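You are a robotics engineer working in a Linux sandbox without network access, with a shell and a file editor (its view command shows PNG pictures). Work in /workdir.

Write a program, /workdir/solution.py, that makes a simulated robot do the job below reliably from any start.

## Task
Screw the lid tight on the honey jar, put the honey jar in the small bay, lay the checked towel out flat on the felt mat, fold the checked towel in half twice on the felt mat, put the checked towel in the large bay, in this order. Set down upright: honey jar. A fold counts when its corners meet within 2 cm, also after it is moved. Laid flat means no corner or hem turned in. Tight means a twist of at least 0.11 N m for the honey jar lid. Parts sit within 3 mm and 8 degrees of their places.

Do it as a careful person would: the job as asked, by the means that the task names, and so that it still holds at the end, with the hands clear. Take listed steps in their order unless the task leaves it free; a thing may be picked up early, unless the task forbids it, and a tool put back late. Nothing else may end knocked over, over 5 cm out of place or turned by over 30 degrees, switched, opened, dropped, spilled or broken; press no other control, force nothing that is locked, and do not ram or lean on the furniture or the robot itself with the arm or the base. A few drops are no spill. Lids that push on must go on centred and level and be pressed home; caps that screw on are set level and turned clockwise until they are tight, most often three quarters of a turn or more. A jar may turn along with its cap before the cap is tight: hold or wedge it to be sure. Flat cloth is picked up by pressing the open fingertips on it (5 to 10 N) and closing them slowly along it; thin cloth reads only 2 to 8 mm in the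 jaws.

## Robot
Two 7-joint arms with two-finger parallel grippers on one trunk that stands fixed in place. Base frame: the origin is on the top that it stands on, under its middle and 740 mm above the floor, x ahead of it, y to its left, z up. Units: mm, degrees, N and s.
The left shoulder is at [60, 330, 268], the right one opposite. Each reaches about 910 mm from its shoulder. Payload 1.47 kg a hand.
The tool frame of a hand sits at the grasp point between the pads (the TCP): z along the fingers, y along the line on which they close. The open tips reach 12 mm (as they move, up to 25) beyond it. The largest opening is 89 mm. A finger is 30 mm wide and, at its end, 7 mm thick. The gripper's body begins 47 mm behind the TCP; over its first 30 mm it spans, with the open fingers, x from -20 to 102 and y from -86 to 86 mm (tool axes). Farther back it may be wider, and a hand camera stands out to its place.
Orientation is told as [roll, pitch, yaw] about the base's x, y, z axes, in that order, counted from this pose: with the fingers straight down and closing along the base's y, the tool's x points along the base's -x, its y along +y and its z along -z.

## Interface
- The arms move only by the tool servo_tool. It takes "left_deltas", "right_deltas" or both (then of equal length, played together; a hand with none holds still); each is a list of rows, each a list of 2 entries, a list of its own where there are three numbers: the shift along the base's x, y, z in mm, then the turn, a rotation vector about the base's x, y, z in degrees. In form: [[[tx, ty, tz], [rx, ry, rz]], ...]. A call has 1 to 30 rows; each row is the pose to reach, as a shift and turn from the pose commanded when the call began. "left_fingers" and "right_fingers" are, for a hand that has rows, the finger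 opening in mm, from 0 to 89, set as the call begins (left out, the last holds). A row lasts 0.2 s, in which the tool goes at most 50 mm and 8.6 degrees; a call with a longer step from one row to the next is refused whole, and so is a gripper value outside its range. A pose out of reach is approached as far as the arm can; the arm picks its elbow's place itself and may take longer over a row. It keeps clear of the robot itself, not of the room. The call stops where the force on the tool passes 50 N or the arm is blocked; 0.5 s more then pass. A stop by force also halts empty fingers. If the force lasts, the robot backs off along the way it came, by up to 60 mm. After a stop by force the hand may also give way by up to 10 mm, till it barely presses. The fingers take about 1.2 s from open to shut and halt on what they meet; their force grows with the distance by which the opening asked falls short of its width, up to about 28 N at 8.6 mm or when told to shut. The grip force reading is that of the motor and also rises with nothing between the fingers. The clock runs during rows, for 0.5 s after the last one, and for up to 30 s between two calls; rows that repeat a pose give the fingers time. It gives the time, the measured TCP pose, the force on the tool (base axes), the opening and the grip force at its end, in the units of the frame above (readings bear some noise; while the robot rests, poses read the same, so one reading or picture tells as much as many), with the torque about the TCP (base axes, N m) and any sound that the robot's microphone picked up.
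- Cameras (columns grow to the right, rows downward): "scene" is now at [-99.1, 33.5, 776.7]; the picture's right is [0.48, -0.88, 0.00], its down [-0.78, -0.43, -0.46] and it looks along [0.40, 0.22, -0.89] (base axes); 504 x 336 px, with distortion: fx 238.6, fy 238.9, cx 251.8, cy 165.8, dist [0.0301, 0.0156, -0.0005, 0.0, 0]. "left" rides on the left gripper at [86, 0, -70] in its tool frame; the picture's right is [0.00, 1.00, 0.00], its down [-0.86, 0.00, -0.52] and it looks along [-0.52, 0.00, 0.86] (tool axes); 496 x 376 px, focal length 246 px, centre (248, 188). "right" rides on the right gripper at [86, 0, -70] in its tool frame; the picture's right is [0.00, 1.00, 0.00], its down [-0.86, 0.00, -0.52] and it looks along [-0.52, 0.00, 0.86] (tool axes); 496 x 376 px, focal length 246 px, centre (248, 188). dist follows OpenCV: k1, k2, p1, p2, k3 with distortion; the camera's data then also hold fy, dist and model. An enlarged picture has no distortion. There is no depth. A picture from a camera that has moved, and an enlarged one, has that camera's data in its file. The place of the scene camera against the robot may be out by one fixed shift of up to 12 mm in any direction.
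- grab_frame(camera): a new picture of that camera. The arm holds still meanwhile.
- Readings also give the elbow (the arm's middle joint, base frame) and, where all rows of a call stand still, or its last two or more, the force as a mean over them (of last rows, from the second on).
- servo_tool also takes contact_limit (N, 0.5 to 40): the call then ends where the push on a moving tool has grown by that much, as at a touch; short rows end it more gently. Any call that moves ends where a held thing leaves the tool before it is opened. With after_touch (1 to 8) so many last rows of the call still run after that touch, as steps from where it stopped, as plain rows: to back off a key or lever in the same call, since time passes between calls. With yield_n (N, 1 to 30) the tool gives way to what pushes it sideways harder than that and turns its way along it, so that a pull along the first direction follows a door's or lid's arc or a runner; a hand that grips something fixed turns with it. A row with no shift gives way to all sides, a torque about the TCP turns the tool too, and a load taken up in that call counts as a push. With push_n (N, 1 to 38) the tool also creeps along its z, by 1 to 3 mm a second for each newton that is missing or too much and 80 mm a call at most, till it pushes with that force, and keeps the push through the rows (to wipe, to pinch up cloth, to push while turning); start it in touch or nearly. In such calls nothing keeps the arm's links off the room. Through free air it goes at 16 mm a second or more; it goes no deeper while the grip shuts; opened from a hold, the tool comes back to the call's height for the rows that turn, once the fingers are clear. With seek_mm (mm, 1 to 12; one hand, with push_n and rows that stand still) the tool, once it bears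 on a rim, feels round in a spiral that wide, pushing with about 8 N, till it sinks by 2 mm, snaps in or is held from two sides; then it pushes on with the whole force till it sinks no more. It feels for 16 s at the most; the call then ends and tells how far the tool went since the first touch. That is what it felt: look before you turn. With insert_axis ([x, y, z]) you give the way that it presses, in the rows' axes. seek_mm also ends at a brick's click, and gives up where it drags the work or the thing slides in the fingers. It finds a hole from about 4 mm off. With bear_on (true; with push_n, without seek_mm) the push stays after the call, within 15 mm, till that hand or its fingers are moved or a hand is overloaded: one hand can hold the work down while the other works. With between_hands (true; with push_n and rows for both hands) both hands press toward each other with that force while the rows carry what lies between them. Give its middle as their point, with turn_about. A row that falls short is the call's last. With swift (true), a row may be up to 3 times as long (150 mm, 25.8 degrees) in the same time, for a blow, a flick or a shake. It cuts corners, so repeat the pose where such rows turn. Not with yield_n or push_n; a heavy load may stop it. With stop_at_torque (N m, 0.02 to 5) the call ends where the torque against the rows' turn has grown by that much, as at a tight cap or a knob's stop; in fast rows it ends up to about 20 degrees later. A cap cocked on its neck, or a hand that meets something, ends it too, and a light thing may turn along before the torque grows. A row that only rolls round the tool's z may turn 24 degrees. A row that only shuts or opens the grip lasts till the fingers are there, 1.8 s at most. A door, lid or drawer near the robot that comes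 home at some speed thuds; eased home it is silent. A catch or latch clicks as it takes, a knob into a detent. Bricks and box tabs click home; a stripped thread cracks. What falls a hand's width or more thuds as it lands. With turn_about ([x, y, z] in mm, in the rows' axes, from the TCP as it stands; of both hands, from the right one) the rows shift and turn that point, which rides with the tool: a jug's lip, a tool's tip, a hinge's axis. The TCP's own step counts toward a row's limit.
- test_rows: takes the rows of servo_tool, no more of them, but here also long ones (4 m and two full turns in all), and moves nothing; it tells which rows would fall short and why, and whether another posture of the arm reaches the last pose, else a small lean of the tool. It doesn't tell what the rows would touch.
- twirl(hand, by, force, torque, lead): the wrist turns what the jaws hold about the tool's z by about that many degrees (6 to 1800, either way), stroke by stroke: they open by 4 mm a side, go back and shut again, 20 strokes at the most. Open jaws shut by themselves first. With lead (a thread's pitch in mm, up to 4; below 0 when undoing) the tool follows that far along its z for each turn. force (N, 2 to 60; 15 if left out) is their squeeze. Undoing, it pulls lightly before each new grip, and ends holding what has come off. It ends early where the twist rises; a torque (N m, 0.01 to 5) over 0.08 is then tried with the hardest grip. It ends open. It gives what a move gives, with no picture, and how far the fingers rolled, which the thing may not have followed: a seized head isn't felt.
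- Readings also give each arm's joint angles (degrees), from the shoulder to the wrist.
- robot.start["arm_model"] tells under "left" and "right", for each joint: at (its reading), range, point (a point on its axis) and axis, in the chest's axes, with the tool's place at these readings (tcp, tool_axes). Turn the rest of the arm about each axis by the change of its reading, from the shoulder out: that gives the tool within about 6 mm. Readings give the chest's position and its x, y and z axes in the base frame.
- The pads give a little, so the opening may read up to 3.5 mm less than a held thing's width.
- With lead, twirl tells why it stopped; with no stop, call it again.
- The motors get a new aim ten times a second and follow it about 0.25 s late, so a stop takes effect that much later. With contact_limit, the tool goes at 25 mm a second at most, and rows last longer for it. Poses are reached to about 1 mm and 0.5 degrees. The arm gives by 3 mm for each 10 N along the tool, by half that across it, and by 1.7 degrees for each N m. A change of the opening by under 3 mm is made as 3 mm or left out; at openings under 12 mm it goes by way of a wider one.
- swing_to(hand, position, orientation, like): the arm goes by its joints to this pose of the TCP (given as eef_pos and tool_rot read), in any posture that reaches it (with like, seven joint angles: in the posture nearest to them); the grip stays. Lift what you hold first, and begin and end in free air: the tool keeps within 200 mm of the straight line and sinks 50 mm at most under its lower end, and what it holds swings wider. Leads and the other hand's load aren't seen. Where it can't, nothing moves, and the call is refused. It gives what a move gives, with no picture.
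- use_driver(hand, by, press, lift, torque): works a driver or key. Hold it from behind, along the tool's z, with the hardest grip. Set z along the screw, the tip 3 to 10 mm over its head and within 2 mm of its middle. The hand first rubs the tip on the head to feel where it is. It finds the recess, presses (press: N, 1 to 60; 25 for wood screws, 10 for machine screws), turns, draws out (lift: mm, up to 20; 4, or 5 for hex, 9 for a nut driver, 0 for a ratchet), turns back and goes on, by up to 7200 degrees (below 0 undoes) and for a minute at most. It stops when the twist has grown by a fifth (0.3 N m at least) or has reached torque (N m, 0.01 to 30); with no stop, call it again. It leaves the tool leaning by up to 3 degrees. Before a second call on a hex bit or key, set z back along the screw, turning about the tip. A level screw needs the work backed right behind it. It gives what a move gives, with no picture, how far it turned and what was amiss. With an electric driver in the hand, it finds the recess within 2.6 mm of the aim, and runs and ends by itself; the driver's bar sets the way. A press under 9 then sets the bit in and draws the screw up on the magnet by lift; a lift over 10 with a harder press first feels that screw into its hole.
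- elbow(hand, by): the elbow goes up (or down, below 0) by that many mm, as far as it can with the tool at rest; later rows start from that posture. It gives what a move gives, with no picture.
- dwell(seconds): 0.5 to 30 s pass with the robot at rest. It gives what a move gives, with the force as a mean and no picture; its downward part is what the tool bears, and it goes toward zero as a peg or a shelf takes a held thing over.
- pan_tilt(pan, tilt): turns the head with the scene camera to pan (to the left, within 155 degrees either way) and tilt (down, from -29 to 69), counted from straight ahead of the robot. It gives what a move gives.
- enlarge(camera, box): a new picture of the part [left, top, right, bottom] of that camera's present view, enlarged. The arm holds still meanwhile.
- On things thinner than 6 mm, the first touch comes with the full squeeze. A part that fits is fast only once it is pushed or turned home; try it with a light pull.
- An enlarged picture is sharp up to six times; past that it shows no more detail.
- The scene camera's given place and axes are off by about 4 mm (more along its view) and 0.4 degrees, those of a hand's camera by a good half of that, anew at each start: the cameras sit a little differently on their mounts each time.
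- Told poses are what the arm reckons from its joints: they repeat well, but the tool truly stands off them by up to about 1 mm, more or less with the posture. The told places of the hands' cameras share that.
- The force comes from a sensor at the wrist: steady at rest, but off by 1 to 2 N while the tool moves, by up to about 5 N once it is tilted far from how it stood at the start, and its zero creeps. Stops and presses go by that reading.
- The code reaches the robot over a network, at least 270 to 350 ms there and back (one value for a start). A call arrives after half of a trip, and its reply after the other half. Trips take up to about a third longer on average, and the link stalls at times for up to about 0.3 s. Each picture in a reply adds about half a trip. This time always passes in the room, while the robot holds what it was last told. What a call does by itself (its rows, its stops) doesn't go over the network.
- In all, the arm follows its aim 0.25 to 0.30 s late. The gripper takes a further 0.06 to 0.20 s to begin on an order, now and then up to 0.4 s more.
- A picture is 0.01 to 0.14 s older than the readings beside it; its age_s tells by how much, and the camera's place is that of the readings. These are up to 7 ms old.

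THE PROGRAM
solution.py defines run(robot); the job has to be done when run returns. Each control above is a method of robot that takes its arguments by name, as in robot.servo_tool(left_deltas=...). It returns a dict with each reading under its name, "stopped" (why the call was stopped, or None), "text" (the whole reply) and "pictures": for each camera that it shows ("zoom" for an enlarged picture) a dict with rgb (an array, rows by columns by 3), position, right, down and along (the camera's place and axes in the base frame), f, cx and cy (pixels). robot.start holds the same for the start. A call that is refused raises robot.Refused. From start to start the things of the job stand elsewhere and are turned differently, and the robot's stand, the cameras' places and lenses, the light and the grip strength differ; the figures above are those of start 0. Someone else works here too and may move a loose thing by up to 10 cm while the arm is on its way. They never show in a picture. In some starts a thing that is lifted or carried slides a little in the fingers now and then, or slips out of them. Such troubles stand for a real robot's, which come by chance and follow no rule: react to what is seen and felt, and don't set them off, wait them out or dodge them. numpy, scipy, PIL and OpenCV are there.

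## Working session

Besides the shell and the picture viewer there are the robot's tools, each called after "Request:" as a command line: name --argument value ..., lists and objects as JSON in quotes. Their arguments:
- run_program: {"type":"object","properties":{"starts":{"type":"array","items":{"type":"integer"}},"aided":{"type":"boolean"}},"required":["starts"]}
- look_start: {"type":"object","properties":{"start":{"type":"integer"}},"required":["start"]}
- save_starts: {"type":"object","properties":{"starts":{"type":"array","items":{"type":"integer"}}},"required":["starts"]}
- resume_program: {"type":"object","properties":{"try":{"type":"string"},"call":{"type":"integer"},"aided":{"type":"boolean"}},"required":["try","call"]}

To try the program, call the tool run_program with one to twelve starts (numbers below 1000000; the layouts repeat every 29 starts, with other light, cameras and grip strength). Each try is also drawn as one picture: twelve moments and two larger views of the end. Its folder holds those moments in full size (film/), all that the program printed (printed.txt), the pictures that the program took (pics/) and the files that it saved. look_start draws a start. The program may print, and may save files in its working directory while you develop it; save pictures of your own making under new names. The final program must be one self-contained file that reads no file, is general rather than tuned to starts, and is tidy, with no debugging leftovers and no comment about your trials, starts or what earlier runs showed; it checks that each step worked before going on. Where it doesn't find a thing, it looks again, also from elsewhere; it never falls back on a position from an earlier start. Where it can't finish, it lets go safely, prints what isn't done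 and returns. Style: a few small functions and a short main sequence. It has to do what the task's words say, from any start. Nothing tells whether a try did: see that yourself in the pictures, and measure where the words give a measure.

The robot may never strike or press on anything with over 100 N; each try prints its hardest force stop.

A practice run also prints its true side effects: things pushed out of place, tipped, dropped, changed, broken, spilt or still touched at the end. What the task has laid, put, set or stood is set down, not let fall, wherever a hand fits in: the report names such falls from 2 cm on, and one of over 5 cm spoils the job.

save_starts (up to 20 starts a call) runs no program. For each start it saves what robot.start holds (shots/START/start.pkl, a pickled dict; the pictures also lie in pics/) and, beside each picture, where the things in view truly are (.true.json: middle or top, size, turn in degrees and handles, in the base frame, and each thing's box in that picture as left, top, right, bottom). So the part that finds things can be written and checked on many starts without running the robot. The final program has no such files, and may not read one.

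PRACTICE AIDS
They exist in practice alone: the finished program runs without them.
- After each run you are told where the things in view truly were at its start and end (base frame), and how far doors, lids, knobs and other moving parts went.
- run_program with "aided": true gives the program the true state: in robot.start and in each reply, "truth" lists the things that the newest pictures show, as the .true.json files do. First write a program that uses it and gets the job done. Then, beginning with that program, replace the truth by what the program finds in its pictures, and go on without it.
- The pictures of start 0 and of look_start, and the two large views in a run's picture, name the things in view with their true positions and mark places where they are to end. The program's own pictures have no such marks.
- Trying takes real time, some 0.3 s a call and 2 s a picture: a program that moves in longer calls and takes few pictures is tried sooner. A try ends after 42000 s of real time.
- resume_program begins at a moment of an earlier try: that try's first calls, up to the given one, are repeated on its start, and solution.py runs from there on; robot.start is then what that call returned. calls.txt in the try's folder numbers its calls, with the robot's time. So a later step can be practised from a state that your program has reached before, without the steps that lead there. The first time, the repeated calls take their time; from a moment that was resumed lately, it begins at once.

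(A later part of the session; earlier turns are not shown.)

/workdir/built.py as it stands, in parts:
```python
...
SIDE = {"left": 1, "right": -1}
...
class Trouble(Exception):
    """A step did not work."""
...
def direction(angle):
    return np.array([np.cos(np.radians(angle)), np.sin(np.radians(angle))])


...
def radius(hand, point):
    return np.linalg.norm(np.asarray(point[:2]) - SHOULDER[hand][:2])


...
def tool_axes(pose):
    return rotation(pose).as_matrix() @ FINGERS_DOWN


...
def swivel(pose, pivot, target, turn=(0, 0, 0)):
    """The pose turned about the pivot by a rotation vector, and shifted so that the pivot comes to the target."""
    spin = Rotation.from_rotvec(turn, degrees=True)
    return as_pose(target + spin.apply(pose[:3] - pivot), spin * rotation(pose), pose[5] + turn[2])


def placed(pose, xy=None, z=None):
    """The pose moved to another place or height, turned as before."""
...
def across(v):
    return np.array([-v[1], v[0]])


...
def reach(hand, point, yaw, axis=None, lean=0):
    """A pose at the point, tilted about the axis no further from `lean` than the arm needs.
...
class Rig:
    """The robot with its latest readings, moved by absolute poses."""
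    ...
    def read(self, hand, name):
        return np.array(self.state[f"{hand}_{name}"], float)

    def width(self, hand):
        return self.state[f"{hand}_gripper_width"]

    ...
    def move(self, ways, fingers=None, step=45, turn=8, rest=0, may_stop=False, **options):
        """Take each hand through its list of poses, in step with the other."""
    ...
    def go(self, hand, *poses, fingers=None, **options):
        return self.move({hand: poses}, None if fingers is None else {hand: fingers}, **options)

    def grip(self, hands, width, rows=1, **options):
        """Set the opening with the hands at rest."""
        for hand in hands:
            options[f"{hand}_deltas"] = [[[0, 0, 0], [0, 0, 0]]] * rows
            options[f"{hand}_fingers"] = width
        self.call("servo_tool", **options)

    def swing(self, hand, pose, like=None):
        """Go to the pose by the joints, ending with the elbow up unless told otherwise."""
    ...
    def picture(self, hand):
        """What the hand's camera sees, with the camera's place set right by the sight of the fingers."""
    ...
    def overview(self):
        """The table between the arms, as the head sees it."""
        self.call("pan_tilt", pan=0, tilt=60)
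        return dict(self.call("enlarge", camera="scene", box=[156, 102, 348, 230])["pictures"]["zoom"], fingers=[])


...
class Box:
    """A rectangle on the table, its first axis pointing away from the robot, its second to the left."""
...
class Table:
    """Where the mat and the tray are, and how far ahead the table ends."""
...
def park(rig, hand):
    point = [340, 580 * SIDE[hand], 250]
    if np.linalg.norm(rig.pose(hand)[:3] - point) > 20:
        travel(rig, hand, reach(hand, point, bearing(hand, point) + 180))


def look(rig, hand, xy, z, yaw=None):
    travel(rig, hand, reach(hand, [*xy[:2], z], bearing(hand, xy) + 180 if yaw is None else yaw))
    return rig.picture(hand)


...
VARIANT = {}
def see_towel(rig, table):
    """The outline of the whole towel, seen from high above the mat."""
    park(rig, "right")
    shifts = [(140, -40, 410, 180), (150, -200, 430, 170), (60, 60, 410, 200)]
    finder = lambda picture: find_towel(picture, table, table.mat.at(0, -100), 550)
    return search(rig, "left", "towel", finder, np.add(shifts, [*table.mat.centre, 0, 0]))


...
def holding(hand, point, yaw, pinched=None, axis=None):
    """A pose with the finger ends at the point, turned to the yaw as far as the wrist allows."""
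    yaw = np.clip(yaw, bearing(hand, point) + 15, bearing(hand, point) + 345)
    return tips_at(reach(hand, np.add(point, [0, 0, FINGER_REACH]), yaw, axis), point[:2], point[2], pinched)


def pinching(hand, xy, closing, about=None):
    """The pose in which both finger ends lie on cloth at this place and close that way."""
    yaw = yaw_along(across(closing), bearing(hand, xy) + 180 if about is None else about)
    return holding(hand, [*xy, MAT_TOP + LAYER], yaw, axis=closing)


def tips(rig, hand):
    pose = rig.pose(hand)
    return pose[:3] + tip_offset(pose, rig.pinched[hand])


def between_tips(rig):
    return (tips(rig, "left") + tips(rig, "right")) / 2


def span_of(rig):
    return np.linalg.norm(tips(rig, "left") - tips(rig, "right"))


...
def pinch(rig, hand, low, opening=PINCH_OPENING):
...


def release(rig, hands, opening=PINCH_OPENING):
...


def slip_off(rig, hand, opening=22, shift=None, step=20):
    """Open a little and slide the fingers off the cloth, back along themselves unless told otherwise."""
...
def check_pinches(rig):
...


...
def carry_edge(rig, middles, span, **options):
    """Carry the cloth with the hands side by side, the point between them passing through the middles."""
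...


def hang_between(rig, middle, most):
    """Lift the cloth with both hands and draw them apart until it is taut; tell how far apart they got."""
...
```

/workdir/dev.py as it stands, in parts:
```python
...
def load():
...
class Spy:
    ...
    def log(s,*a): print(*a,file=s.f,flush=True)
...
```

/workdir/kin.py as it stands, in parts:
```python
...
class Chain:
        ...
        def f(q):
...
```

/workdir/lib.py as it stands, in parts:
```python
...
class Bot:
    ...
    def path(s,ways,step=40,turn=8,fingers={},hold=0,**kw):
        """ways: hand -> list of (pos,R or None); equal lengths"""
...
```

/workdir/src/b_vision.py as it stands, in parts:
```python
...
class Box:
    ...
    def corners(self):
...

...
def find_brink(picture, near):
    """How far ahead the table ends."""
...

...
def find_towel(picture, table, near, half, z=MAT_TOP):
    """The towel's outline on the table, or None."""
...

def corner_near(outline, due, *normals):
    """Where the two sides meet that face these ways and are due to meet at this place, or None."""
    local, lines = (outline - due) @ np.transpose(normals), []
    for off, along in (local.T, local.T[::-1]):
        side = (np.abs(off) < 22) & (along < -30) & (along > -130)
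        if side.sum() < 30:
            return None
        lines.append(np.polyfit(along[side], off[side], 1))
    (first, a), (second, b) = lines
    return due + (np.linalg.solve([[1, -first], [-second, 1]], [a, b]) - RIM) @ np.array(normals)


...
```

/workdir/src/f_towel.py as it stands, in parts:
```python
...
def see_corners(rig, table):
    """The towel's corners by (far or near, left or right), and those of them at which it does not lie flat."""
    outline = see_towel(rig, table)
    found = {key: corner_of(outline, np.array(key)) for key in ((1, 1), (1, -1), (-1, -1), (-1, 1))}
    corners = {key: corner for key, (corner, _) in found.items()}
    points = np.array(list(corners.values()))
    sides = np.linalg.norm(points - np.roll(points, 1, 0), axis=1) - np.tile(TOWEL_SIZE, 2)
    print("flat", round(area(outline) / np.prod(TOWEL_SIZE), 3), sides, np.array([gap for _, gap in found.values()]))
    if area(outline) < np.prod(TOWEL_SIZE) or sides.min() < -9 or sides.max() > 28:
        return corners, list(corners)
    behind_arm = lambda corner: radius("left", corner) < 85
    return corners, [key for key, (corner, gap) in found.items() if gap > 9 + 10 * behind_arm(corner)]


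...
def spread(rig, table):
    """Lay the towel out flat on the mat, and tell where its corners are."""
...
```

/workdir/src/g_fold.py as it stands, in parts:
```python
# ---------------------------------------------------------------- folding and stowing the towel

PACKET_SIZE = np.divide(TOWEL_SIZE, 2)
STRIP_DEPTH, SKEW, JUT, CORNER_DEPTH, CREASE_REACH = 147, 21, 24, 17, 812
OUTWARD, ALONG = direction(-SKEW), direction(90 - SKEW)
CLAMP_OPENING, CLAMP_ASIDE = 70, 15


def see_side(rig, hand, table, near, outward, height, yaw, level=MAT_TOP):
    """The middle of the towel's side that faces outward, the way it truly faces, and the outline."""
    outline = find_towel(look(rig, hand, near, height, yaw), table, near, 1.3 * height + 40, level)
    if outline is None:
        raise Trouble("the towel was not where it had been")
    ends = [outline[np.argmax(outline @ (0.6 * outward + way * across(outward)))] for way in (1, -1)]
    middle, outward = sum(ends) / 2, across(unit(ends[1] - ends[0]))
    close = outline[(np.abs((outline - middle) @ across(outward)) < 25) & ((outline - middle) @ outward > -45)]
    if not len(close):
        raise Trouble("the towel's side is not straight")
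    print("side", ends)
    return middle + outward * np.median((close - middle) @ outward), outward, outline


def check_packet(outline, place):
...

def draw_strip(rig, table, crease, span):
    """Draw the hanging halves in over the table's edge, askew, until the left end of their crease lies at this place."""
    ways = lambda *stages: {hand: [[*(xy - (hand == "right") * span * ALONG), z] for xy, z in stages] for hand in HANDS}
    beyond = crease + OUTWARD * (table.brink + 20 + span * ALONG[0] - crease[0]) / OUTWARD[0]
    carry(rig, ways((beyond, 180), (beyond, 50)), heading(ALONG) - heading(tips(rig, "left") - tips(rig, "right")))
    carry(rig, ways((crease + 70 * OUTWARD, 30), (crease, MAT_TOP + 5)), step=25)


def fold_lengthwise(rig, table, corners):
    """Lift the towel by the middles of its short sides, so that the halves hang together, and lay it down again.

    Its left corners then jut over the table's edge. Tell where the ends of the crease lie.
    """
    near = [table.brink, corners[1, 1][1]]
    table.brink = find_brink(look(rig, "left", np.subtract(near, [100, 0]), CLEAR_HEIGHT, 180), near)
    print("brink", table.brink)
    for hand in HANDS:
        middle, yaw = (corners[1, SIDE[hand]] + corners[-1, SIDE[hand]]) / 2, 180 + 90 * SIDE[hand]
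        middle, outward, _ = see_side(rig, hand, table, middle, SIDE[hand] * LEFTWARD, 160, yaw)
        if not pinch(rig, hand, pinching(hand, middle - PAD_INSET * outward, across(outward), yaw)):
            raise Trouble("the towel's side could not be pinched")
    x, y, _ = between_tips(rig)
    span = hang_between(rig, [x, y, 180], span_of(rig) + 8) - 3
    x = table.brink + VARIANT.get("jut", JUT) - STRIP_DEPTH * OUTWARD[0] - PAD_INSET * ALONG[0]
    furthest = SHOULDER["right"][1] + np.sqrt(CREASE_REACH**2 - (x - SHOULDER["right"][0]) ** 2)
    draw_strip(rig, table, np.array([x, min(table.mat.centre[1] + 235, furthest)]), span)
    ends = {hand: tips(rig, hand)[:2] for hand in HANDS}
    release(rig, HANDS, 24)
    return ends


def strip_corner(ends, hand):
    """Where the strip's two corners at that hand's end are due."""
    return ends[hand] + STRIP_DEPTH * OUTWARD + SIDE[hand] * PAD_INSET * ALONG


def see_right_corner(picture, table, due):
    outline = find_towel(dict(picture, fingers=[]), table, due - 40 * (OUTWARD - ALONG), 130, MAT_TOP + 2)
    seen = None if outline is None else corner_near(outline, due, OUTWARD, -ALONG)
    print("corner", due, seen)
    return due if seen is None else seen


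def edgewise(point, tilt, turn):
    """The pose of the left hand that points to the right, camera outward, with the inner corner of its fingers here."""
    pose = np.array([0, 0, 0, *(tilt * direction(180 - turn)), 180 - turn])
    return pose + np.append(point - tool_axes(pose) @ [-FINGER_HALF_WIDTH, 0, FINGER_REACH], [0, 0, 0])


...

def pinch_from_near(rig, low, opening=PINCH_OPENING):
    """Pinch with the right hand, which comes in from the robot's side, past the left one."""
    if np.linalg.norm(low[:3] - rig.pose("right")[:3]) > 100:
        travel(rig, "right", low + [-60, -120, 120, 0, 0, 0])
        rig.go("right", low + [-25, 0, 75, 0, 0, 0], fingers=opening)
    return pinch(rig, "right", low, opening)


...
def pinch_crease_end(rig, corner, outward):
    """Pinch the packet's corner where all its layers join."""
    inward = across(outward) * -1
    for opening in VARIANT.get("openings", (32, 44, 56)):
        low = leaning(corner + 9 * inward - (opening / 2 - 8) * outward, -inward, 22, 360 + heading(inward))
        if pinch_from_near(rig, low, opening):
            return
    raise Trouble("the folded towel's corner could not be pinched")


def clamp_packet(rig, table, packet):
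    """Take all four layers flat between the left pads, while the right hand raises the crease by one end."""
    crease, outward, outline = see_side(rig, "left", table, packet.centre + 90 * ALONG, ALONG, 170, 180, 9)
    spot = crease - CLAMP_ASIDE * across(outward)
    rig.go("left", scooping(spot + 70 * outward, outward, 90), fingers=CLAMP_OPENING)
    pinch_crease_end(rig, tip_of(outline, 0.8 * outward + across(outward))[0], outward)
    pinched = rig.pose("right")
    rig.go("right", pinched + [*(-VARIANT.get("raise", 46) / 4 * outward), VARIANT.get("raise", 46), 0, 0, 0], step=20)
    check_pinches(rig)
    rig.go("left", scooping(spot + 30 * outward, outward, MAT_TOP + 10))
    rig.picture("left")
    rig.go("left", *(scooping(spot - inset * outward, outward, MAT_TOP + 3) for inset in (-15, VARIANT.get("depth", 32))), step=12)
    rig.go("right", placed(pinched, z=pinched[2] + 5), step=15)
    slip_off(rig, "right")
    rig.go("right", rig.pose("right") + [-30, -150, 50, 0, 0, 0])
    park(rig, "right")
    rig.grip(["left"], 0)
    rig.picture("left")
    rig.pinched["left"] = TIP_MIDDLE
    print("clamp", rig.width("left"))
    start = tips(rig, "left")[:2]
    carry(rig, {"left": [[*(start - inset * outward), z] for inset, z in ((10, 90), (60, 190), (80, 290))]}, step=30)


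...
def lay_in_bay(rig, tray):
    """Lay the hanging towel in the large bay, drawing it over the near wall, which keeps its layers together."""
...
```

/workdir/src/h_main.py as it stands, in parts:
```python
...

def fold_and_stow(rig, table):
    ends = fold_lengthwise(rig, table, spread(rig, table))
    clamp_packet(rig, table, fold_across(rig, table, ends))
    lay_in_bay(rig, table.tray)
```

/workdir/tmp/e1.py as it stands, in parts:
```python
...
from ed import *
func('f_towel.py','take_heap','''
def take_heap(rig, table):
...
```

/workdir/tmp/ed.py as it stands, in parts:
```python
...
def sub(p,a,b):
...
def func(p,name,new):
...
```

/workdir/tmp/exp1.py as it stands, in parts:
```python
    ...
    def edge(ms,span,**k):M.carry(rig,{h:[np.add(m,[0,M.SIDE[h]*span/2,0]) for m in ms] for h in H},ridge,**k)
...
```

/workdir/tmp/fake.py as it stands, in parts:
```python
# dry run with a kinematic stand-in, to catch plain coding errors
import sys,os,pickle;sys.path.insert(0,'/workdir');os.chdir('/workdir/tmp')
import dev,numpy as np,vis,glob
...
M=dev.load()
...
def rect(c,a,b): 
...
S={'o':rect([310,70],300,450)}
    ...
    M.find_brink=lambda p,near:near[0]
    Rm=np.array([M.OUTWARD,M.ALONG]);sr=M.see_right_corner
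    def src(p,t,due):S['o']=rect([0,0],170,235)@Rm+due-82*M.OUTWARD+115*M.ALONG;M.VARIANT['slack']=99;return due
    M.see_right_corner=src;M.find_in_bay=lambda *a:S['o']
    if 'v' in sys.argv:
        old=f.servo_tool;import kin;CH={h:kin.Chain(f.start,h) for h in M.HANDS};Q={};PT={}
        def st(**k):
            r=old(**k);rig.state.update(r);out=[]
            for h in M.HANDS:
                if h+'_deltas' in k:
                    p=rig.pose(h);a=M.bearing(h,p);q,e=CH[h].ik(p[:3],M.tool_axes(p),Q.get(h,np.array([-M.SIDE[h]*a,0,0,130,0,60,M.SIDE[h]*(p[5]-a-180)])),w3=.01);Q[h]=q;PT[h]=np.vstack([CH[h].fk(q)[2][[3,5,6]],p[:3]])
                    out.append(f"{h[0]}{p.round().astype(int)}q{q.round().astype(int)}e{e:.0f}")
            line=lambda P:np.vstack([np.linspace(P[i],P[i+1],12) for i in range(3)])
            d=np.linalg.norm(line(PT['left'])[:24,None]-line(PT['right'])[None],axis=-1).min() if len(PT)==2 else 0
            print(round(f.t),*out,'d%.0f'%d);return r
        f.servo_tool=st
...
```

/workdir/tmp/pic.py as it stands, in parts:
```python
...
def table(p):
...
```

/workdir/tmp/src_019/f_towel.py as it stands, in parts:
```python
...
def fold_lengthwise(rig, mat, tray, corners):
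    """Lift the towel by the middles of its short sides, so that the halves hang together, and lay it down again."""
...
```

```bash
cd /workdir && cat > tmp/e70.py <<'E'
import sys;sys.path.insert(0,'/workdir/tmp')
from ed import *
import re
sub('f_towel.py','''    behind_arm = lambda corner: radius("left", corner) < 85
    return corners, [key for key, (corner, gap) in found.items() if gap > 9 + 10 * behind_arm(corner)]''',
'''    allowed = lambda key: 9 if key[0] > 0 else 19 if radius("left", corners[key]) < 85 else 13
    return corners, [key for key, (_, gap) in found.items() if gap > allowed(key)]''')
s=open('/workdir/src/g_fold.py').read()
head='''# ---------------------------------------------------------------- folding and stowing the towel

PACKET_SIZE = np.divide(TOWEL_SIZE, 2)
STRIP_DEPTH, STRIP_MIDDLE, JUT = 147, 30, 23
INNER_CORNER = np.array([-FINGER_HALF_WIDTH, 0, FINGER_REACH])
CLAMP_OPENING, CLAMP_ASIDE = 70, 15


'''
a=s.index('def see_side');b=s.index('def draw_strip');c=s.index('def pinch_from_near')
mid='''def fold_lengthwise(rig, table, corners):
    """Lift the towel by the middles of its short sides, so that the halves hang together, and lay it down again.

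    Its hems then jut over the table's edge. Tell where the middle of the crease lies.
    """
    near = [table.brink, STRIP_MIDDLE]
    table.brink = find_brink(look(rig, "left", np.subtract(near, [100, 0]), CLEAR_HEIGHT, 180), near)
    print("brink", table.brink)
    for hand in HANDS:
        middle, yaw = (corners[1, SIDE[hand]] + corners[-1, SIDE[hand]]) / 2, 180 + 90 * SIDE[hand]
        middle, outward, _ = see_side(rig, hand, table, middle, SIDE[hand] * LEFTWARD, 160, yaw)
        if not pinch(rig, hand, pinching(hand, middle - PAD_INSET * outward, across(outward), yaw)):
            raise Trouble("the towel's side could not be pinched")
    span = hang_between(rig, [*between_tips(rig)[:2], 180], span_of(rig) + 8) - 3
    crease = table.brink + VARIANT.get("jut", JUT) - STRIP_DEPTH
    carry_edge(rig, [[table.brink + 20, STRIP_MIDDLE, z] for z in (180, 50)], span)
    carry_edge(rig, [[crease + 70, STRIP_MIDDLE, 30], [crease, STRIP_MIDDLE, MAT_TOP + 5]], span, step=25)
    middle = between_tips(rig)[:2]
    release(rig, HANDS, 24)
    return middle


def edgewise(point, roll=0):
    """The pose of the right hand that points to the left and a little inward, with its fingers' inner corner here."""
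    inward = VARIANT.get("psi", 28)
    pose = swivel(np.array([0, 0, 0, *(75 * direction(inward)), 180 + inward]), 0, 0, [roll, 0, 0])
    return placed(pose) + np.append(point - tool_axes(pose) @ INNER_CORNER, [0, 0, 0])


def clamp_hems(rig, table, y):
    """Take the jutting hems flat between the right pads."""
    above = reach("right", [table.brink - 30, y - 30, 170], 200)
    rig.go("right", placed(rig.pose("right"), z=CLEAR_HEIGHT), above, fingers=60)
    rig.go("right", edgewise([table.brink + 40, y - 15, 90]), edgewise([table.brink + 35, y - 15, 0]))
    rig.go("right", edgewise([table.brink + 3, y, 0]), contact_limit=3, may_stop=True)
    rig.picture("right")
    rig.grip(["right"], 0)
    rig.pinched["right"] = INNER_CORNER
    print("hems", rig.width("right"))
    if rig.width("right") < 1.3:
        raise Trouble("the towel's hems could not be gripped")


def pinch_crease(rig, table, middle):
    """Pinch the middle of the crease with the left hand, and draw the cloth between the hands taut."""
    outline = find_towel(look(rig, "left", middle - [10, 0], 170, 180), table, middle, 130, MAT_TOP + 2)
    crease = [] if outline is None else outline[np.abs(outline[:, 1] - middle[1]) < 25, 0]
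    print("crease", middle, min(crease, default=0))
    if abs(min(crease, default=0) - middle[0]) > 30:
        raise Trouble("the first fold does not lie as it was laid")
    spots = [[min(crease) + VARIANT.get("over", 8) + more, middle[1]] for more in (0, 4, 8)]
    if not any(pinch(rig, "left", pinching("left", spot, LEFTWARD, 180), VARIANT.get("wide", 56)) for spot in spots):
        raise Trouble("the towel's crease could not be pinched")
    rig.go("left", rig.pose("left") - [VARIANT.get("taut", 12), 0, 0, 0, 0, 0], contact_limit=1.5, may_stop=True)


def fold_across(rig, table, middle):
    """Lift the strip by its middle and lay it down doubled on the mat, with the new crease to the left."""
    bias, lag, hang, last = (VARIANT.get(*item) for item in (("bias", -2), ("lag", 10), ("hang", 30), ("last", -28)))
    clamp_hems(rig, table, middle[1] + bias)
    pinch_crease(rig, table, middle)
    depth = table.brink + 3 - tips(rig, "left")[0]

    def carry_fold(*stages, **options):
        ways = {"right": [edgewise([x, y, z], roll) for x, y, z, roll, _ in stages], "left": []}
        for x, y, z, _, slope in stages:
            point = [x - depth, y - bias * np.sin(np.radians(slope)) - lag * direction(slope)[0], max(z - lag * direction(slope)[1], 18)]
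            pose = holding("left", point, 180, TIP_MIDDLE, LEFTWARD)
            ways["left"].append(swivel(pose, point, point, [VARIANT.get("slant", 15) * min(slope / 20 - 1, 0), 0, 0]))
        rig.move(ways, **options)
        check_pinches(rig)

    start, x, end = table.brink + 3, table.mat.centre[0] + 180, min(table.mat.centre[1] + 35, 220)
    carry_fold((start, middle[1] + bias, 60, 0, 90), (start - 10, middle[1], 245, hang, 90), step=25, turn=6)
    carry_fold((x, end - 290, 240, hang, 90), step=30, rest=5)
    rig.overview()
    rolls = np.interp([0.25, 0.7], [0, 1], [hang, last])
    carry_fold((x, end - 195, 145, rolls[0], 60), (x, end - 90, 52, rolls[1], 20), (x, end, VARIANT.get("low", 15), last, 0), step=18, turn=6)
    rig.overview()
    slip_off(rig, "right", 14, [45, 0, 0], 15)
    rig.picture("right")
    slip_off(rig, "left")
    rig.go("right", rig.pose("right") + [0, 0, 90, 0, 0, 0], reach("right", [420, -200, 200], 200))
    return check_packet(see_towel(rig, table), "on the mat")


'''
s=head+s[a:b]+mid+s[c:]
s=s.replace('packet.centre + 90 * ALONG, ALONG, 170','packet.centre + 90 * LEFTWARD, LEFTWARD, 170')
s=s.replace('VARIANT.get("openings", (32, 44, 56))','(36, 46, 56)').replace('VARIANT.get("raise", 46)','VARIANT.get("raise", 50)')
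open('/workdir/src/g_fold.py','w').write(s)
func('b_vision.py','corner_near','')
s=open('/workdir/src/b_vision.py').read();s=re.sub(r'\n{4,}','\n\n\n',s);open('/workdir/src/b_vision.py','w').write(s)
func('h_main.py','fold_and_stow','''
def fold_and_stow(rig, table):
    middle = fold_lengthwise(rig, table, spread(rig, table))
    clamp_packet(rig, table, fold_across(rig, table, middle))
    lay_in_bay(rig, table.tray)
''')
E
python3 tmp/e70.py && python3 - <<'E'
s=open('/workdir/tmp/fake.py').read()
a=s.index("    Rm=np.array([M.OUTWARD");b=s.index("    if 'v' in sys.argv")
s=s[:a]+'''    M.VARIANT['slack']=99;M.find_in_bay=lambda *a:S['o']
    ch=M.clamp_hems
    def ch2(rig,t,y):S['o']=rect([t.brink+23-78,30],160,460);return ch(rig,t,y)
    M.clamp_hems=ch2
    so=M.slip_off
    def so2(*a):S['o']=rect([MAT[0]+120,min(MAT[1]+35,220)-100],170,240);return so(*a)
    M.slip_off=so2
'''+s[b:]
s=s.replace("print(round(f.t),*out,","print(round(f.t),[x.name for x in __import__('traceback').extract_stack() if x.name not in('go','move','call','st','grip')][-1],*out,")
open('/workdir/tmp/fake.py','w').write(s)
E
cat kin.py | head -60; MAT=315,160 python3 tmp/fake.py v | tail -52 | sed 's/  */ /g'
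```

```text
import numpy as np, pickle
from scipy.spatial.transform import Rotation as Rot
from scipy.optimize import least_squares
DOWN=np.diag([-1.,1,-1])
def rot(roll=0,pitch=0,yaw=0): return Rot.from_euler('xyz',[roll,pitch,yaw],degrees=True).as_matrix()@DOWN
def rpy(R): return Rot.from_matrix(R@DOWN).as_euler('xyz',degrees=True)
class Chain:
    def __init__(s,start,hand):
        m=start['arm_model'][hand]
        s.at=np.array(m['at']);s.rng=np.array(m['range']);c=np.array(start['chest position'])
        s.pt=np.array(m['point'])+c;s.ax=np.array(m['axis']);s.ax/=np.linalg.norm(s.ax,axis=1)[:,None]
        s.tcp=np.array(m['tcp'])+c;s.R=np.array(m['tool_axes']).T
    def fk(s,q):
        R=np.eye(3);t=np.zeros(3);pts=[];axs=[]
        for i in range(7):
            pts.append(R@s.pt[i]+t);axs.append(R@s.ax[i])
            Q=Rot.from_rotvec(s.ax[i]*np.radians(q[i]-s.at[i])).as_matrix()
            t=t+R@(s.pt[i]-Q@s.pt[i]);R=R@Q
        return R@s.tcp+t,R@s.R,np.array(pts),np.array(axs)
    def ik(s,p,R,q0,w3=0.02,w=0.002):
        def f(q):
            a,B,_,_=s.fk(q)
            return np.r_[a-p,np.degrees(Rot.from_matrix(B@R.T).as_rotvec())*3,w3*(q[2]-q0[2]),w*(q-q0)]
        r=least_squares(f,np.clip(q0,s.rng[:,0]+3,s.rng[:,1]-3),bounds=(s.rng[:,0]+2,s.rng[:,1]-2))
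        return r.x,np.linalg.norm(r.fun[:6])
if __name__=='__main__':
    np.set_printoptions(precision=1,suppress=True,linewidth=150)
    st=pickle.load(open('shots/0/start.pkl','rb'))
    for h in ('left','right'):
        c=Chain(st,h)
        p,R,pts,axs=c.fk(np.zeros(7));print(h,p,rpy(R));print(np.c_[pts,axs])
    for s in range(29):
        st=pickle.load(open(f'shots/{s}/start.pkl','rb'))
        print(s,st['left_joint angles'],st['left_elbow'],st['right_joint angles'],st['right_elbow'])
285 clamp_hems r[602 14 6 66 35 208]q[-13 89 54 56 14 75 -26]e0 d357
286 clamp_hems r[602 14 6 66 35 208]q[-13 89 54 56 14 75 -26]e0 d357
hems 4
288 withdraw l[451 250 140 0 0 270]q[ 11 -6 0 139 0 47 101]e0 d399
292 travel l[441 30 170 0 0 180]q[ 37 7 1 119 0 54 38]e0 d353
crease [451. 30.] 440.0
294 press l[448 30 104 0 0 180]q[ 36 13 1 122 0 45 38]e0 d292
295 press l[448 30 29 0 0 180]q[ 36 23 1 124 -1 34 38]e0 d232
297 press l[448 30 29 0 0 180]q[ 36 23 1 124 -1 34 38]e0 d232
298 nip l[448 30 29 0 0 180]q[ 36 23 1 124 -1 34 38]e0 d232
299 rise l[448 30 43 0 0 180]q[ 36 21 1 124 -1 36 38]e0 d243
300 pinch_crease l[436 30 43 0 0 180]q[ 37 19 1 126 -1 35 39]e0 d250
303 carry_fold l[426 32 260 0 0 180]q[ 38 -1 1 112 0 68 39]e0 r[592 15 244 90 47 221]q[-20 73 56 70 45 85 -39]e0 d235
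306 carry_fold l[353 -93 254 0 0 180]q[ 53 8 2 103 0 69 55]e0 r[ 519 -110 239 90 47 221]q[-43 61 56 96 44 90 -47]e0 d235
311 carry_fold l[353 191 42 -15 0 180]q[ 22 -5 0 161 38 23 -12]e0 r[519 186 27 41 30 199]q[ 6 76 52 66 0 56 9]e0 d235
313 slip_off r[519 186 27 41 30 199]q[ 6 76 52 66 0 56 9]e0 d235
315 slip_off r[564 186 27 41 30 199]q[15 85 52 39 -2 70 8]e0 d268
316 slip_off l[353 191 42 -15 0 180]q[ 22 -5 0 161 38 23 -12]e0 d268
318 slip_off l[353 211 114 -15 0 180]q[ 15 -22 0 160 23 40 -3]e0 d320
321 fold_across r[ 420 -200 200 0 0 200]q[-31 -22 48 136 19 60 -16]e0 d455
326 travel r[ 340 -580 250 0 0 138]q[-93 -28 44 132 20 70 -18]e0 d545
327 withdraw l[353 218 140 -15 0 180]q[ 13 -26 0 159 21 46 -1]e0 d548
332 travel l[455 120 410 0 0 180]q[27 -4 1 91 0 93 28]e0 d483
packet on the mat [435. 95.] [170. 240.] 1.0
side [array([350., 215.]), array([520., 215.])]
337 clamp_packet l[450 273 134 -52 0 180]q[-16 6 0 136 54 70 -51]e0 d585
342 pinch_from_near r[339 205 108 0 -22 360]q[-48 -67 100 117 90 47 173]e78 d247
343 press r[364 205 108 0 -22 360]q[-51 -70 98 114 90 50 173]e75 d237
345 press r[364 205 33 0 -22 360]q[-61 -59 122 112 90 26 173]e67 d278
346 press r[364 205 33 0 -22 360]q[-61 -59 122 112 90 26 173]e67 d278
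348 nip r[364 205 33 0 -22 360]q[-61 -59 122 112 90 26 173]e67 d278
349 rise r[364 205 47 0 -22 360]q[-59 -60 117 113 90 30 173]e68 d270
350 clamp_packet r[364 192 97 0 -22 360]q[-51 -69 100 116 90 48 173]e71 d252
352 clamp_packet l[450 233 57 -52 0 180]q[ -9 17 0 137 64 60 -60]e0 d188
354 clamp_packet l[450 171 50 -52 0 180]q[ 0 17 0 138 72 56 -59]e0 d137
355 clamp_packet r[364 205 52 0 -22 360]q[-58 -61 116 113 90 31 173]e69 d150
357 slip_off r[364 205 52 0 -22 360]q[-58 -61 116 113 90 31 173]e69 d150
359 slip_off r[336 205 121 0 -22 360]q[-47 -70 95 117 90 53 173]e80 d143
360 clamp_packet r[306 55 171 0 -22 360]q[ -48 -112 60 131 90 108 173]e47 d276
365 travel r[ 340 -580 250 0 0 138]q[-109 -37 55 131 31 75 -27]e0 d529
366 clamp_packet l[450 171 50 -52 0 180]q[ 0 17 0 138 72 56 -59]e0 d529
clamp 4
371 carry l[450 72 314 0 0 180]q[ 32 -2 2 105 0 77 33]e0 d393
380 lay_in_bay l[349 600 44 0 0 270]q[-42 7 -1 144 0 29 47]e0 d588
381 slip_off l[349 600 44 0 0 270]q[-42 7 -1 144 0 29 47]e0 d588
383 slip_off l[349 600 120 0 0 270]q[-42 -4 -1 142 0 43 47]e0 d555
384 withdraw l[349 600 140 0 0 270]q[-42 -7 -1 140 0 47 47]e0 d548
389 travel l[360 585 240 0 0 180]q[-38 -15 -2 130 -1 64 -40]e0 d528
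packet in the large bay [435. 95.] [170. 240.] 1.0
388.6000000000005 199
390 open_up l[360 585 240 0 0 180]q[-38 -15 -2 130 -1 64 -40]e0 d528
391 open_up r[ 340 -580 250 0 0 138]q[-109 -37 55 131 31 75 -27]e0 d528
```

```bash
cd /workdir && cp solution.py tmp/sol_batch_wrapper.py && cat > solution.py <<'E'
import sys,os,traceback,time;sys.path.insert(0,'/workdir');sys.path.insert(0,'/workdir/tmp')
import dev, numpy as np, json
CFG={'20':((315,110),{'psi':28}),'22':((315,260),{'psi':28,'hang':45,'last':-45}),'16':((215,110),{'psi':28,'slant':25}),'23':((265,210),{'psi':35,'hang':15,'last':-75,'bias':15}),
     '4':((315,160),{'psi':35}),'9':((315,160),{'psi':31,'last':-20,'low':15}),'21':((215,110),{'psi':35,'last':-45})}
def run(robot):
    print(time.strftime('%T'))
    M=dev.load();spy=dev.Spy(robot);rig=M.Rig(spy)
    M.print=lambda *a:(spy.log('>>>',*a))
    c,v=CFG[os.getcwd().split('start')[-1]];M.VARIANT.update(v)
    box=lambda c,size:M.Box([np.array(c[:2])+np.array(size)/2*[a,b] for a in(1,-1) for b in(1,-1)])
    table=M.Table(box(c,M.MAT_SIZE),box(np.add(c,[10,425]),M.TRAY_SIZE))
    x=table.brink+23-147
    old=rig.move
    def move(ways,*a,**k):
        r=old(ways,*a,**k)
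        for h in ways:spy.log('>>> err',h,rig.pose(h)-ways[h][-1],rig.read(h,'joint angles'))
        return r
    rig.move=move
    M.check_pinches=lambda rig:None
    def crease(rig,table,middle):
        M.look(rig,'left',middle-[10,0],170,180);rig.go('left',M.pinching('left',middle-[15,0],M.LEFTWARD,180)+[0,0,30,0,0,0],fingers=0);rig.pinched['left']=M.TIP_MIDDLE
    M.pinch_crease=crease
    ch=M.clamp_hems
    def ch2(*a):
        try:ch(*a)
        except M.Trouble as t:
            if 'hems' not in str(t):raise
    M.clamp_hems=ch2
    M.see_towel=lambda *a:None
    try:
        for h in M.HANDS:rig.swing(h,M.holding(h,[x,30+M.SIDE[h]*212,120],180+90*M.SIDE[h]))
        M.fold_across(rig,table,np.array([x,30]))
    except M.Trouble as t:print('TROUBLE',t,[f.name for f in traceback.extract_tb(t.__traceback__)][2:])
    M.park(rig,'right')
    print(time.strftime('%T'))
E
```

```text
(no output)
```

Request:
run_program --starts '[20,22,16,23,4,9,21]' --aided true

```text
start 20: the program ran to its end; ended at 59 s after 25 calls; force stops 0; side effects: none; picture: runs/070_start20/film.png
truly, at the start (base frame, mm): honey jar middle [362.0, -256.0, 31.0], turned -84.0 degrees; honey jar lid middle [268.0, -283.0, 6.0], turned -29.0 degrees; small bay top [477.0, 535.0, 6.0], turned 90.0 degrees; checked towel middle [276.0, 119.0, 26.0], its own corners [[146.0, 82.0, 4.0], [232.0, 179.0, 4.0], [394.0, 146.0, 4.0], [351.0, 1.0, 4.0]], 27% lying open; felt mat top [315.0, 110.0, 3.0], turned 90.0 degrees; large bay top [280.0, 535.0, 6.0], turned 90.0 degrees; gift tray middle [325.0, 535.0, 20.0], turned -90.0 degrees
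truly, at the end (base frame, mm): honey jar middle [362.0, -256.0, 31.0], turned -84.0 degrees; honey jar lid middle [268.0, -283.0, 6.0], turned -29.0 degrees; small bay top [477.0, 535.0, 6.0], turned 90.0 degrees; checked towel middle [276.0, 124.0, 25.0], its own corners [[146.0, 82.0, 4.0], [230.0, 178.0, 4.0], [396.0, 149.0, 4.0], [351.0, 1.0, 4.0]], 28% lying open; felt mat top [315.0, 110.0, 3.0], turned 90.0 degrees; large bay top [280.0, 535.0, 6.0], turned 90.0 degrees; gift tray middle [325.0, 535.0, 20.0], turned -90.0 degrees
02:23:05
TROUBLE the folded towel is not seen on the mat ['check_packet']
02:24:26

start 22: the program ran to its end; ended at 57 s after 25 calls; force stops 0; side effects: none; picture: runs/070_start22/film.png
truly, at the start (base frame, mm): honey jar middle [299.0, -147.0, 31.0], turned -149.0 degrees; honey jar lid middle [187.0, -107.0, 6.0], turned 35.0 degrees; small bay top [477.0, 685.0, 6.0], turned 90.0 degrees; checked towel middle [308.0, 206.0, 26.0], its own corners [[177.0, 171.0, 6.0], [269.0, 247.0, 4.0], [426.0, 249.0, 6.0], [408.0, 105.0, 4.0]], 25% lying open; large bay top [280.0, 685.0, 6.0], turned 90.0 degrees; gift tray middle [325.0, 685.0, 20.0], turned -90.0 degrees
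truly, at the end (base frame, mm): honey jar middle [299.0, -147.0, 31.0], turned -149.0 degrees; honey jar lid middle [187.0, -107.0, 6.0], turned 35.0 degrees; checked towel middle [310.0, 212.0, 24.0], its own corners [[177.0, 171.0, 6.0], [269.0, 247.0, 4.0], [425.0, 250.0, 8.0], [411.0, 106.0, 4.0]], 26% lying open; large bay top [280.0, 685.0, 6.0], turned 90.0 degrees
02:23:05
TROUBLE the folded towel is not seen on the mat ['check_packet']
02:24:22

start 16: the program ran to its end; ended at 64 s after 25 calls; force stops 0; side effects: gift towel is still touched; picture: runs/070_start16/film.png
truly, at the start (base frame, mm): honey jar middle [323.0, -274.0, 31.0], turned -44.0 degrees; honey jar lid middle [96.0, -224.0, 6.0], turned -103.0 degrees; small bay top [377.0, 535.0, 6.0], turned 90.0 degrees; checked towel middle [185.0, 184.0, 26.0], its own corners [[104.0, 80.0, 5.0], [138.0, 209.0, 4.0], [267.0, 272.0, 4.0], [229.0, 126.0, 26.0]], 21% lying open; felt mat top [215.0, 110.0, 3.0], turned 90.0 degrees; gift tray middle [225.0, 535.0, 20.0], turned -90.0 degrees
truly, at the end (base frame, mm): honey jar middle [323.0, -274.0, 31.0], turned -44.0 degrees; honey jar lid middle [96.0, -224.0, 6.0], turned -103.0 degrees; checked towel middle [187.0, 187.0, 25.0], its own corners [[104.0, 80.0, 5.0], [138.0, 209.0, 4.0], [268.0, 273.0, 4.0], [228.0, 155.0, 41.0]], 22% lying open; felt mat top [215.0, 110.0, 3.0], turned 90.0 degrees; gift tray middle [225.0, 535.0, 20.0], turned -90.0 degrees
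02:23:05
TROUBLE the folded towel is not seen on the mat ['check_packet']
02:24:53

start 23: the program crashed; ended at 50 s after 25 calls; force stops 0; side effects: none; picture: runs/070_start23/film.png
truly, at the start (base frame, mm): honey jar middle [218.0, -140.0, 31.0], turned 33.0 degrees; honey jar lid middle [417.0, -165.0, 6.0], turned -105.0 degrees; small bay top [427.0, 635.0, 6.0], turned 90.0 degrees; checked towel middle [284.0, 294.0, 25.0], its own corners [[174.0, 213.0, 8.0], [255.0, 304.0, 4.0], [386.0, 359.0, 4.0], [337.0, 293.0, 28.0]], 23% lying open; felt mat top [265.0, 210.0, 3.0], turned 90.0 degrees; gift tray middle [275.0, 635.0, 20.0], turned -90.0 degrees
truly, at the end (base frame, mm): honey jar middle [218.0, -140.0, 31.0], turned 33.0 degrees; honey jar lid middle [417.0, -165.0, 6.0], turned -105.0 degrees; small bay top [427.0, 635.0, 6.0], turned 90.0 degrees; checked towel middle [284.0, 294.0, 25.0], its own corners [[174.0, 214.0, 8.0], [255.0, 304.0, 4.0], [386.0, 359.0, 4.0], [337.0, 293.0, 28.0]], 23% lying open; felt mat top [265.0, 210.0, 3.0], turned 90.0 degrees; large bay top [230.0, 635.0, 6.0], turned 90.0 degrees
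02:23:03
TROUBLE the folded towel is not seen on the mat ['check_packet']
Traceback (most recent call last):
  File "/workdir/runs/070_start23/built.py", line 161, in call
    reply = getattr(self.robot, name)(**args)
  File "/workdir/dev.py", line 28, in f
    try:o=getattr(s.r,name)(**k)
          ~~~~~~~~~~~~~~~~~^^^^^
Refused: it found no way there; nothing moved

During handling of the above exception, another exception occurred:

Traceback (most recent call last):
  File "solution.py", line 34, in run
    M.park(rig,'right')
    ~~~~~~^^^^^^^^^^^^^
  File "/workdir/runs/070_start23/built.py", line 528, in park
    travel(rig, hand, reach(hand, point, bearing(hand, point) + 180))
    ~~~~~~^^^^^^^^^^^^^^^^^^^^^^^^^^^^^^^^^^^^^^^^^^^^^^^^^^^^^^^^^^^
  File "/workdir/runs/070_start23/built.py", line 520, in travel
    rig.swing(hand, pose)
    ~~~~~~~~~^^^^^^^^^^^^
  File "/workdir/runs/070_start23/built.py", line 219, in swing
    reply = self.call("swing_to", hand=hand, position=pose[:3].tolist(), like=[float(a) for a in like],
  File "/workdir/runs/070_start23/built.py", line 163, in call
    raise Trouble(f"{name} was refused: {refusal}")
built.Trouble: swing_to was refused: it found no way there; nothing moved

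start 4: the program ran to its end; ended at 59 s after 25 calls; force stops 0; side effects: none; picture: runs/070_start4/film.png
truly, at the start (base frame, mm): honey jar middle [177.0, -198.0, 31.0], turned 28.0 degrees; honey jar lid middle [354.0, -243.0, 6.0], turned 29.0 degrees; small bay top [477.0, 585.0, 6.0], turned 90.0 degrees; checked towel middle [368.0, 128.0, 25.0], its own corners [[231.0, 103.0, 11.0], [325.0, 172.0, 4.0], [457.0, 140.0, 4.0], [394.0, 41.0, 4.0]], 25% lying open; felt mat top [315.0, 160.0, 3.0], turned 90.0 degrees; large bay top [280.0, 585.0, 6.0], turned 90.0 degrees; gift tray middle [325.0, 585.0, 20.0], turned -90.0 degrees
truly, at the end (base frame, mm): honey jar middle [177.0, -198.0, 31.0], turned 28.0 degrees; honey jar lid middle [354.0, -243.0, 6.0], turned 29.0 degrees; checked towel middle [366.0, 166.0, 18.0], its own corners [[234.0, 115.0, 4.0], [325.0, 171.0, 4.0], [455.0, 147.0, 4.0], [368.0, 88.0, 4.0]], 22% lying open; felt mat top [315.0, 160.0, 3.0], turned 90.0 degrees; large bay top [280.0, 585.0, 6.0], turned 90.0 degrees; gift tray middle [325.0, 585.0, 20.0], turned -90.0 degrees
02:23:05
TROUBLE the folded towel is not seen on the mat ['check_packet']
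02:24:35

start 9: the program ran to its end; ended at 59 s after 25 calls; force stops 0; side effects: none; picture: runs/070_start9/film.png
truly, at the start (base frame, mm): honey jar middle [185.0, -224.0, 31.0], turned 149.0 degrees; honey jar lid middle [430.0, -226.0, 6.0], turned -54.0 degrees; small bay top [477.0, 585.0, 6.0], turned 90.0 degrees; checked towel middle [293.0, 192.0, 25.0], its own corners [[167.0, 142.0, 12.0], [238.0, 237.0, 4.0], [385.0, 206.0, 4.0], [381.0, 105.0, 4.0]], 25% lying open; felt mat top [315.0, 160.0, 3.0], turned 90.0 degrees; large bay top [280.0, 585.0, 6.0], turned 90.0 degrees; gift tray middle [325.0, 585.0, 20.0], turned -90.0 degrees
truly, at the end (base frame, mm): honey jar middle [185.0, -224.0, 31.0], turned 149.0 degrees; honey jar lid middle [430.0, -226.0, 6.0], turned -54.0 degrees; checked towel middle [293.0, 201.0, 23.0], its own corners [[167.0, 141.0, 12.0], [238.0, 237.0, 4.0], [381.0, 208.0, 4.0], [388.0, 119.0, 7.0]], 25% lying open; felt mat top [315.0, 160.0, 3.0], turned 90.0 degrees; large bay top [280.0, 585.0, 6.0], turned 90.0 degrees; gift tray middle [325.0, 585.0, 20.0], turned -90.0 degrees
02:23:03
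TROUBLE the folded towel is not seen on the mat ['check_packet']
02:24:26

start 21: the program ran to its end; ended at 60 s after 25 calls; force stops 0; side effects: none; picture: runs/070_start21/film.png
truly, at the start (base frame, mm): honey jar middle [207.0, -347.0, 31.0], turned 99.0 degrees; honey jar lid middle [275.0, -238.0, 6.0], turned 87.0 degrees; small bay top [377.0, 535.0, 6.0], turned 90.0 degrees; checked towel middle [206.0, 152.0, 23.0], its own corners [[110.0, 50.0, 4.0], [155.0, 179.0, 4.0], [289.0, 199.0, 4.0], [347.0, 95.0, 4.0]], 27% lying open; felt mat top [215.0, 110.0, 3.0], turned 90.0 degrees
truly, at the end (base frame, mm): honey jar middle [207.0, -347.0, 31.0], turned 99.0 degrees; honey jar lid middle [275.0, -238.0, 6.0], turned 87.0 degrees; checked towel middle [207.0, 154.0, 22.0], its own corners [[110.0, 50.0, 4.0], [155.0, 179.0, 4.0], [289.0, 199.0, 4.0], [346.0, 95.0, 4.0]], 27% lying open; felt mat top [215.0, 110.0, 3.0], turned 90.0 degrees; gift tray middle [225.0, 535.0, 20.0], turned -90.0 degrees
02:23:19
TROUBLE the folded towel is not seen on the mat ['check_packet']
02:24:41
```

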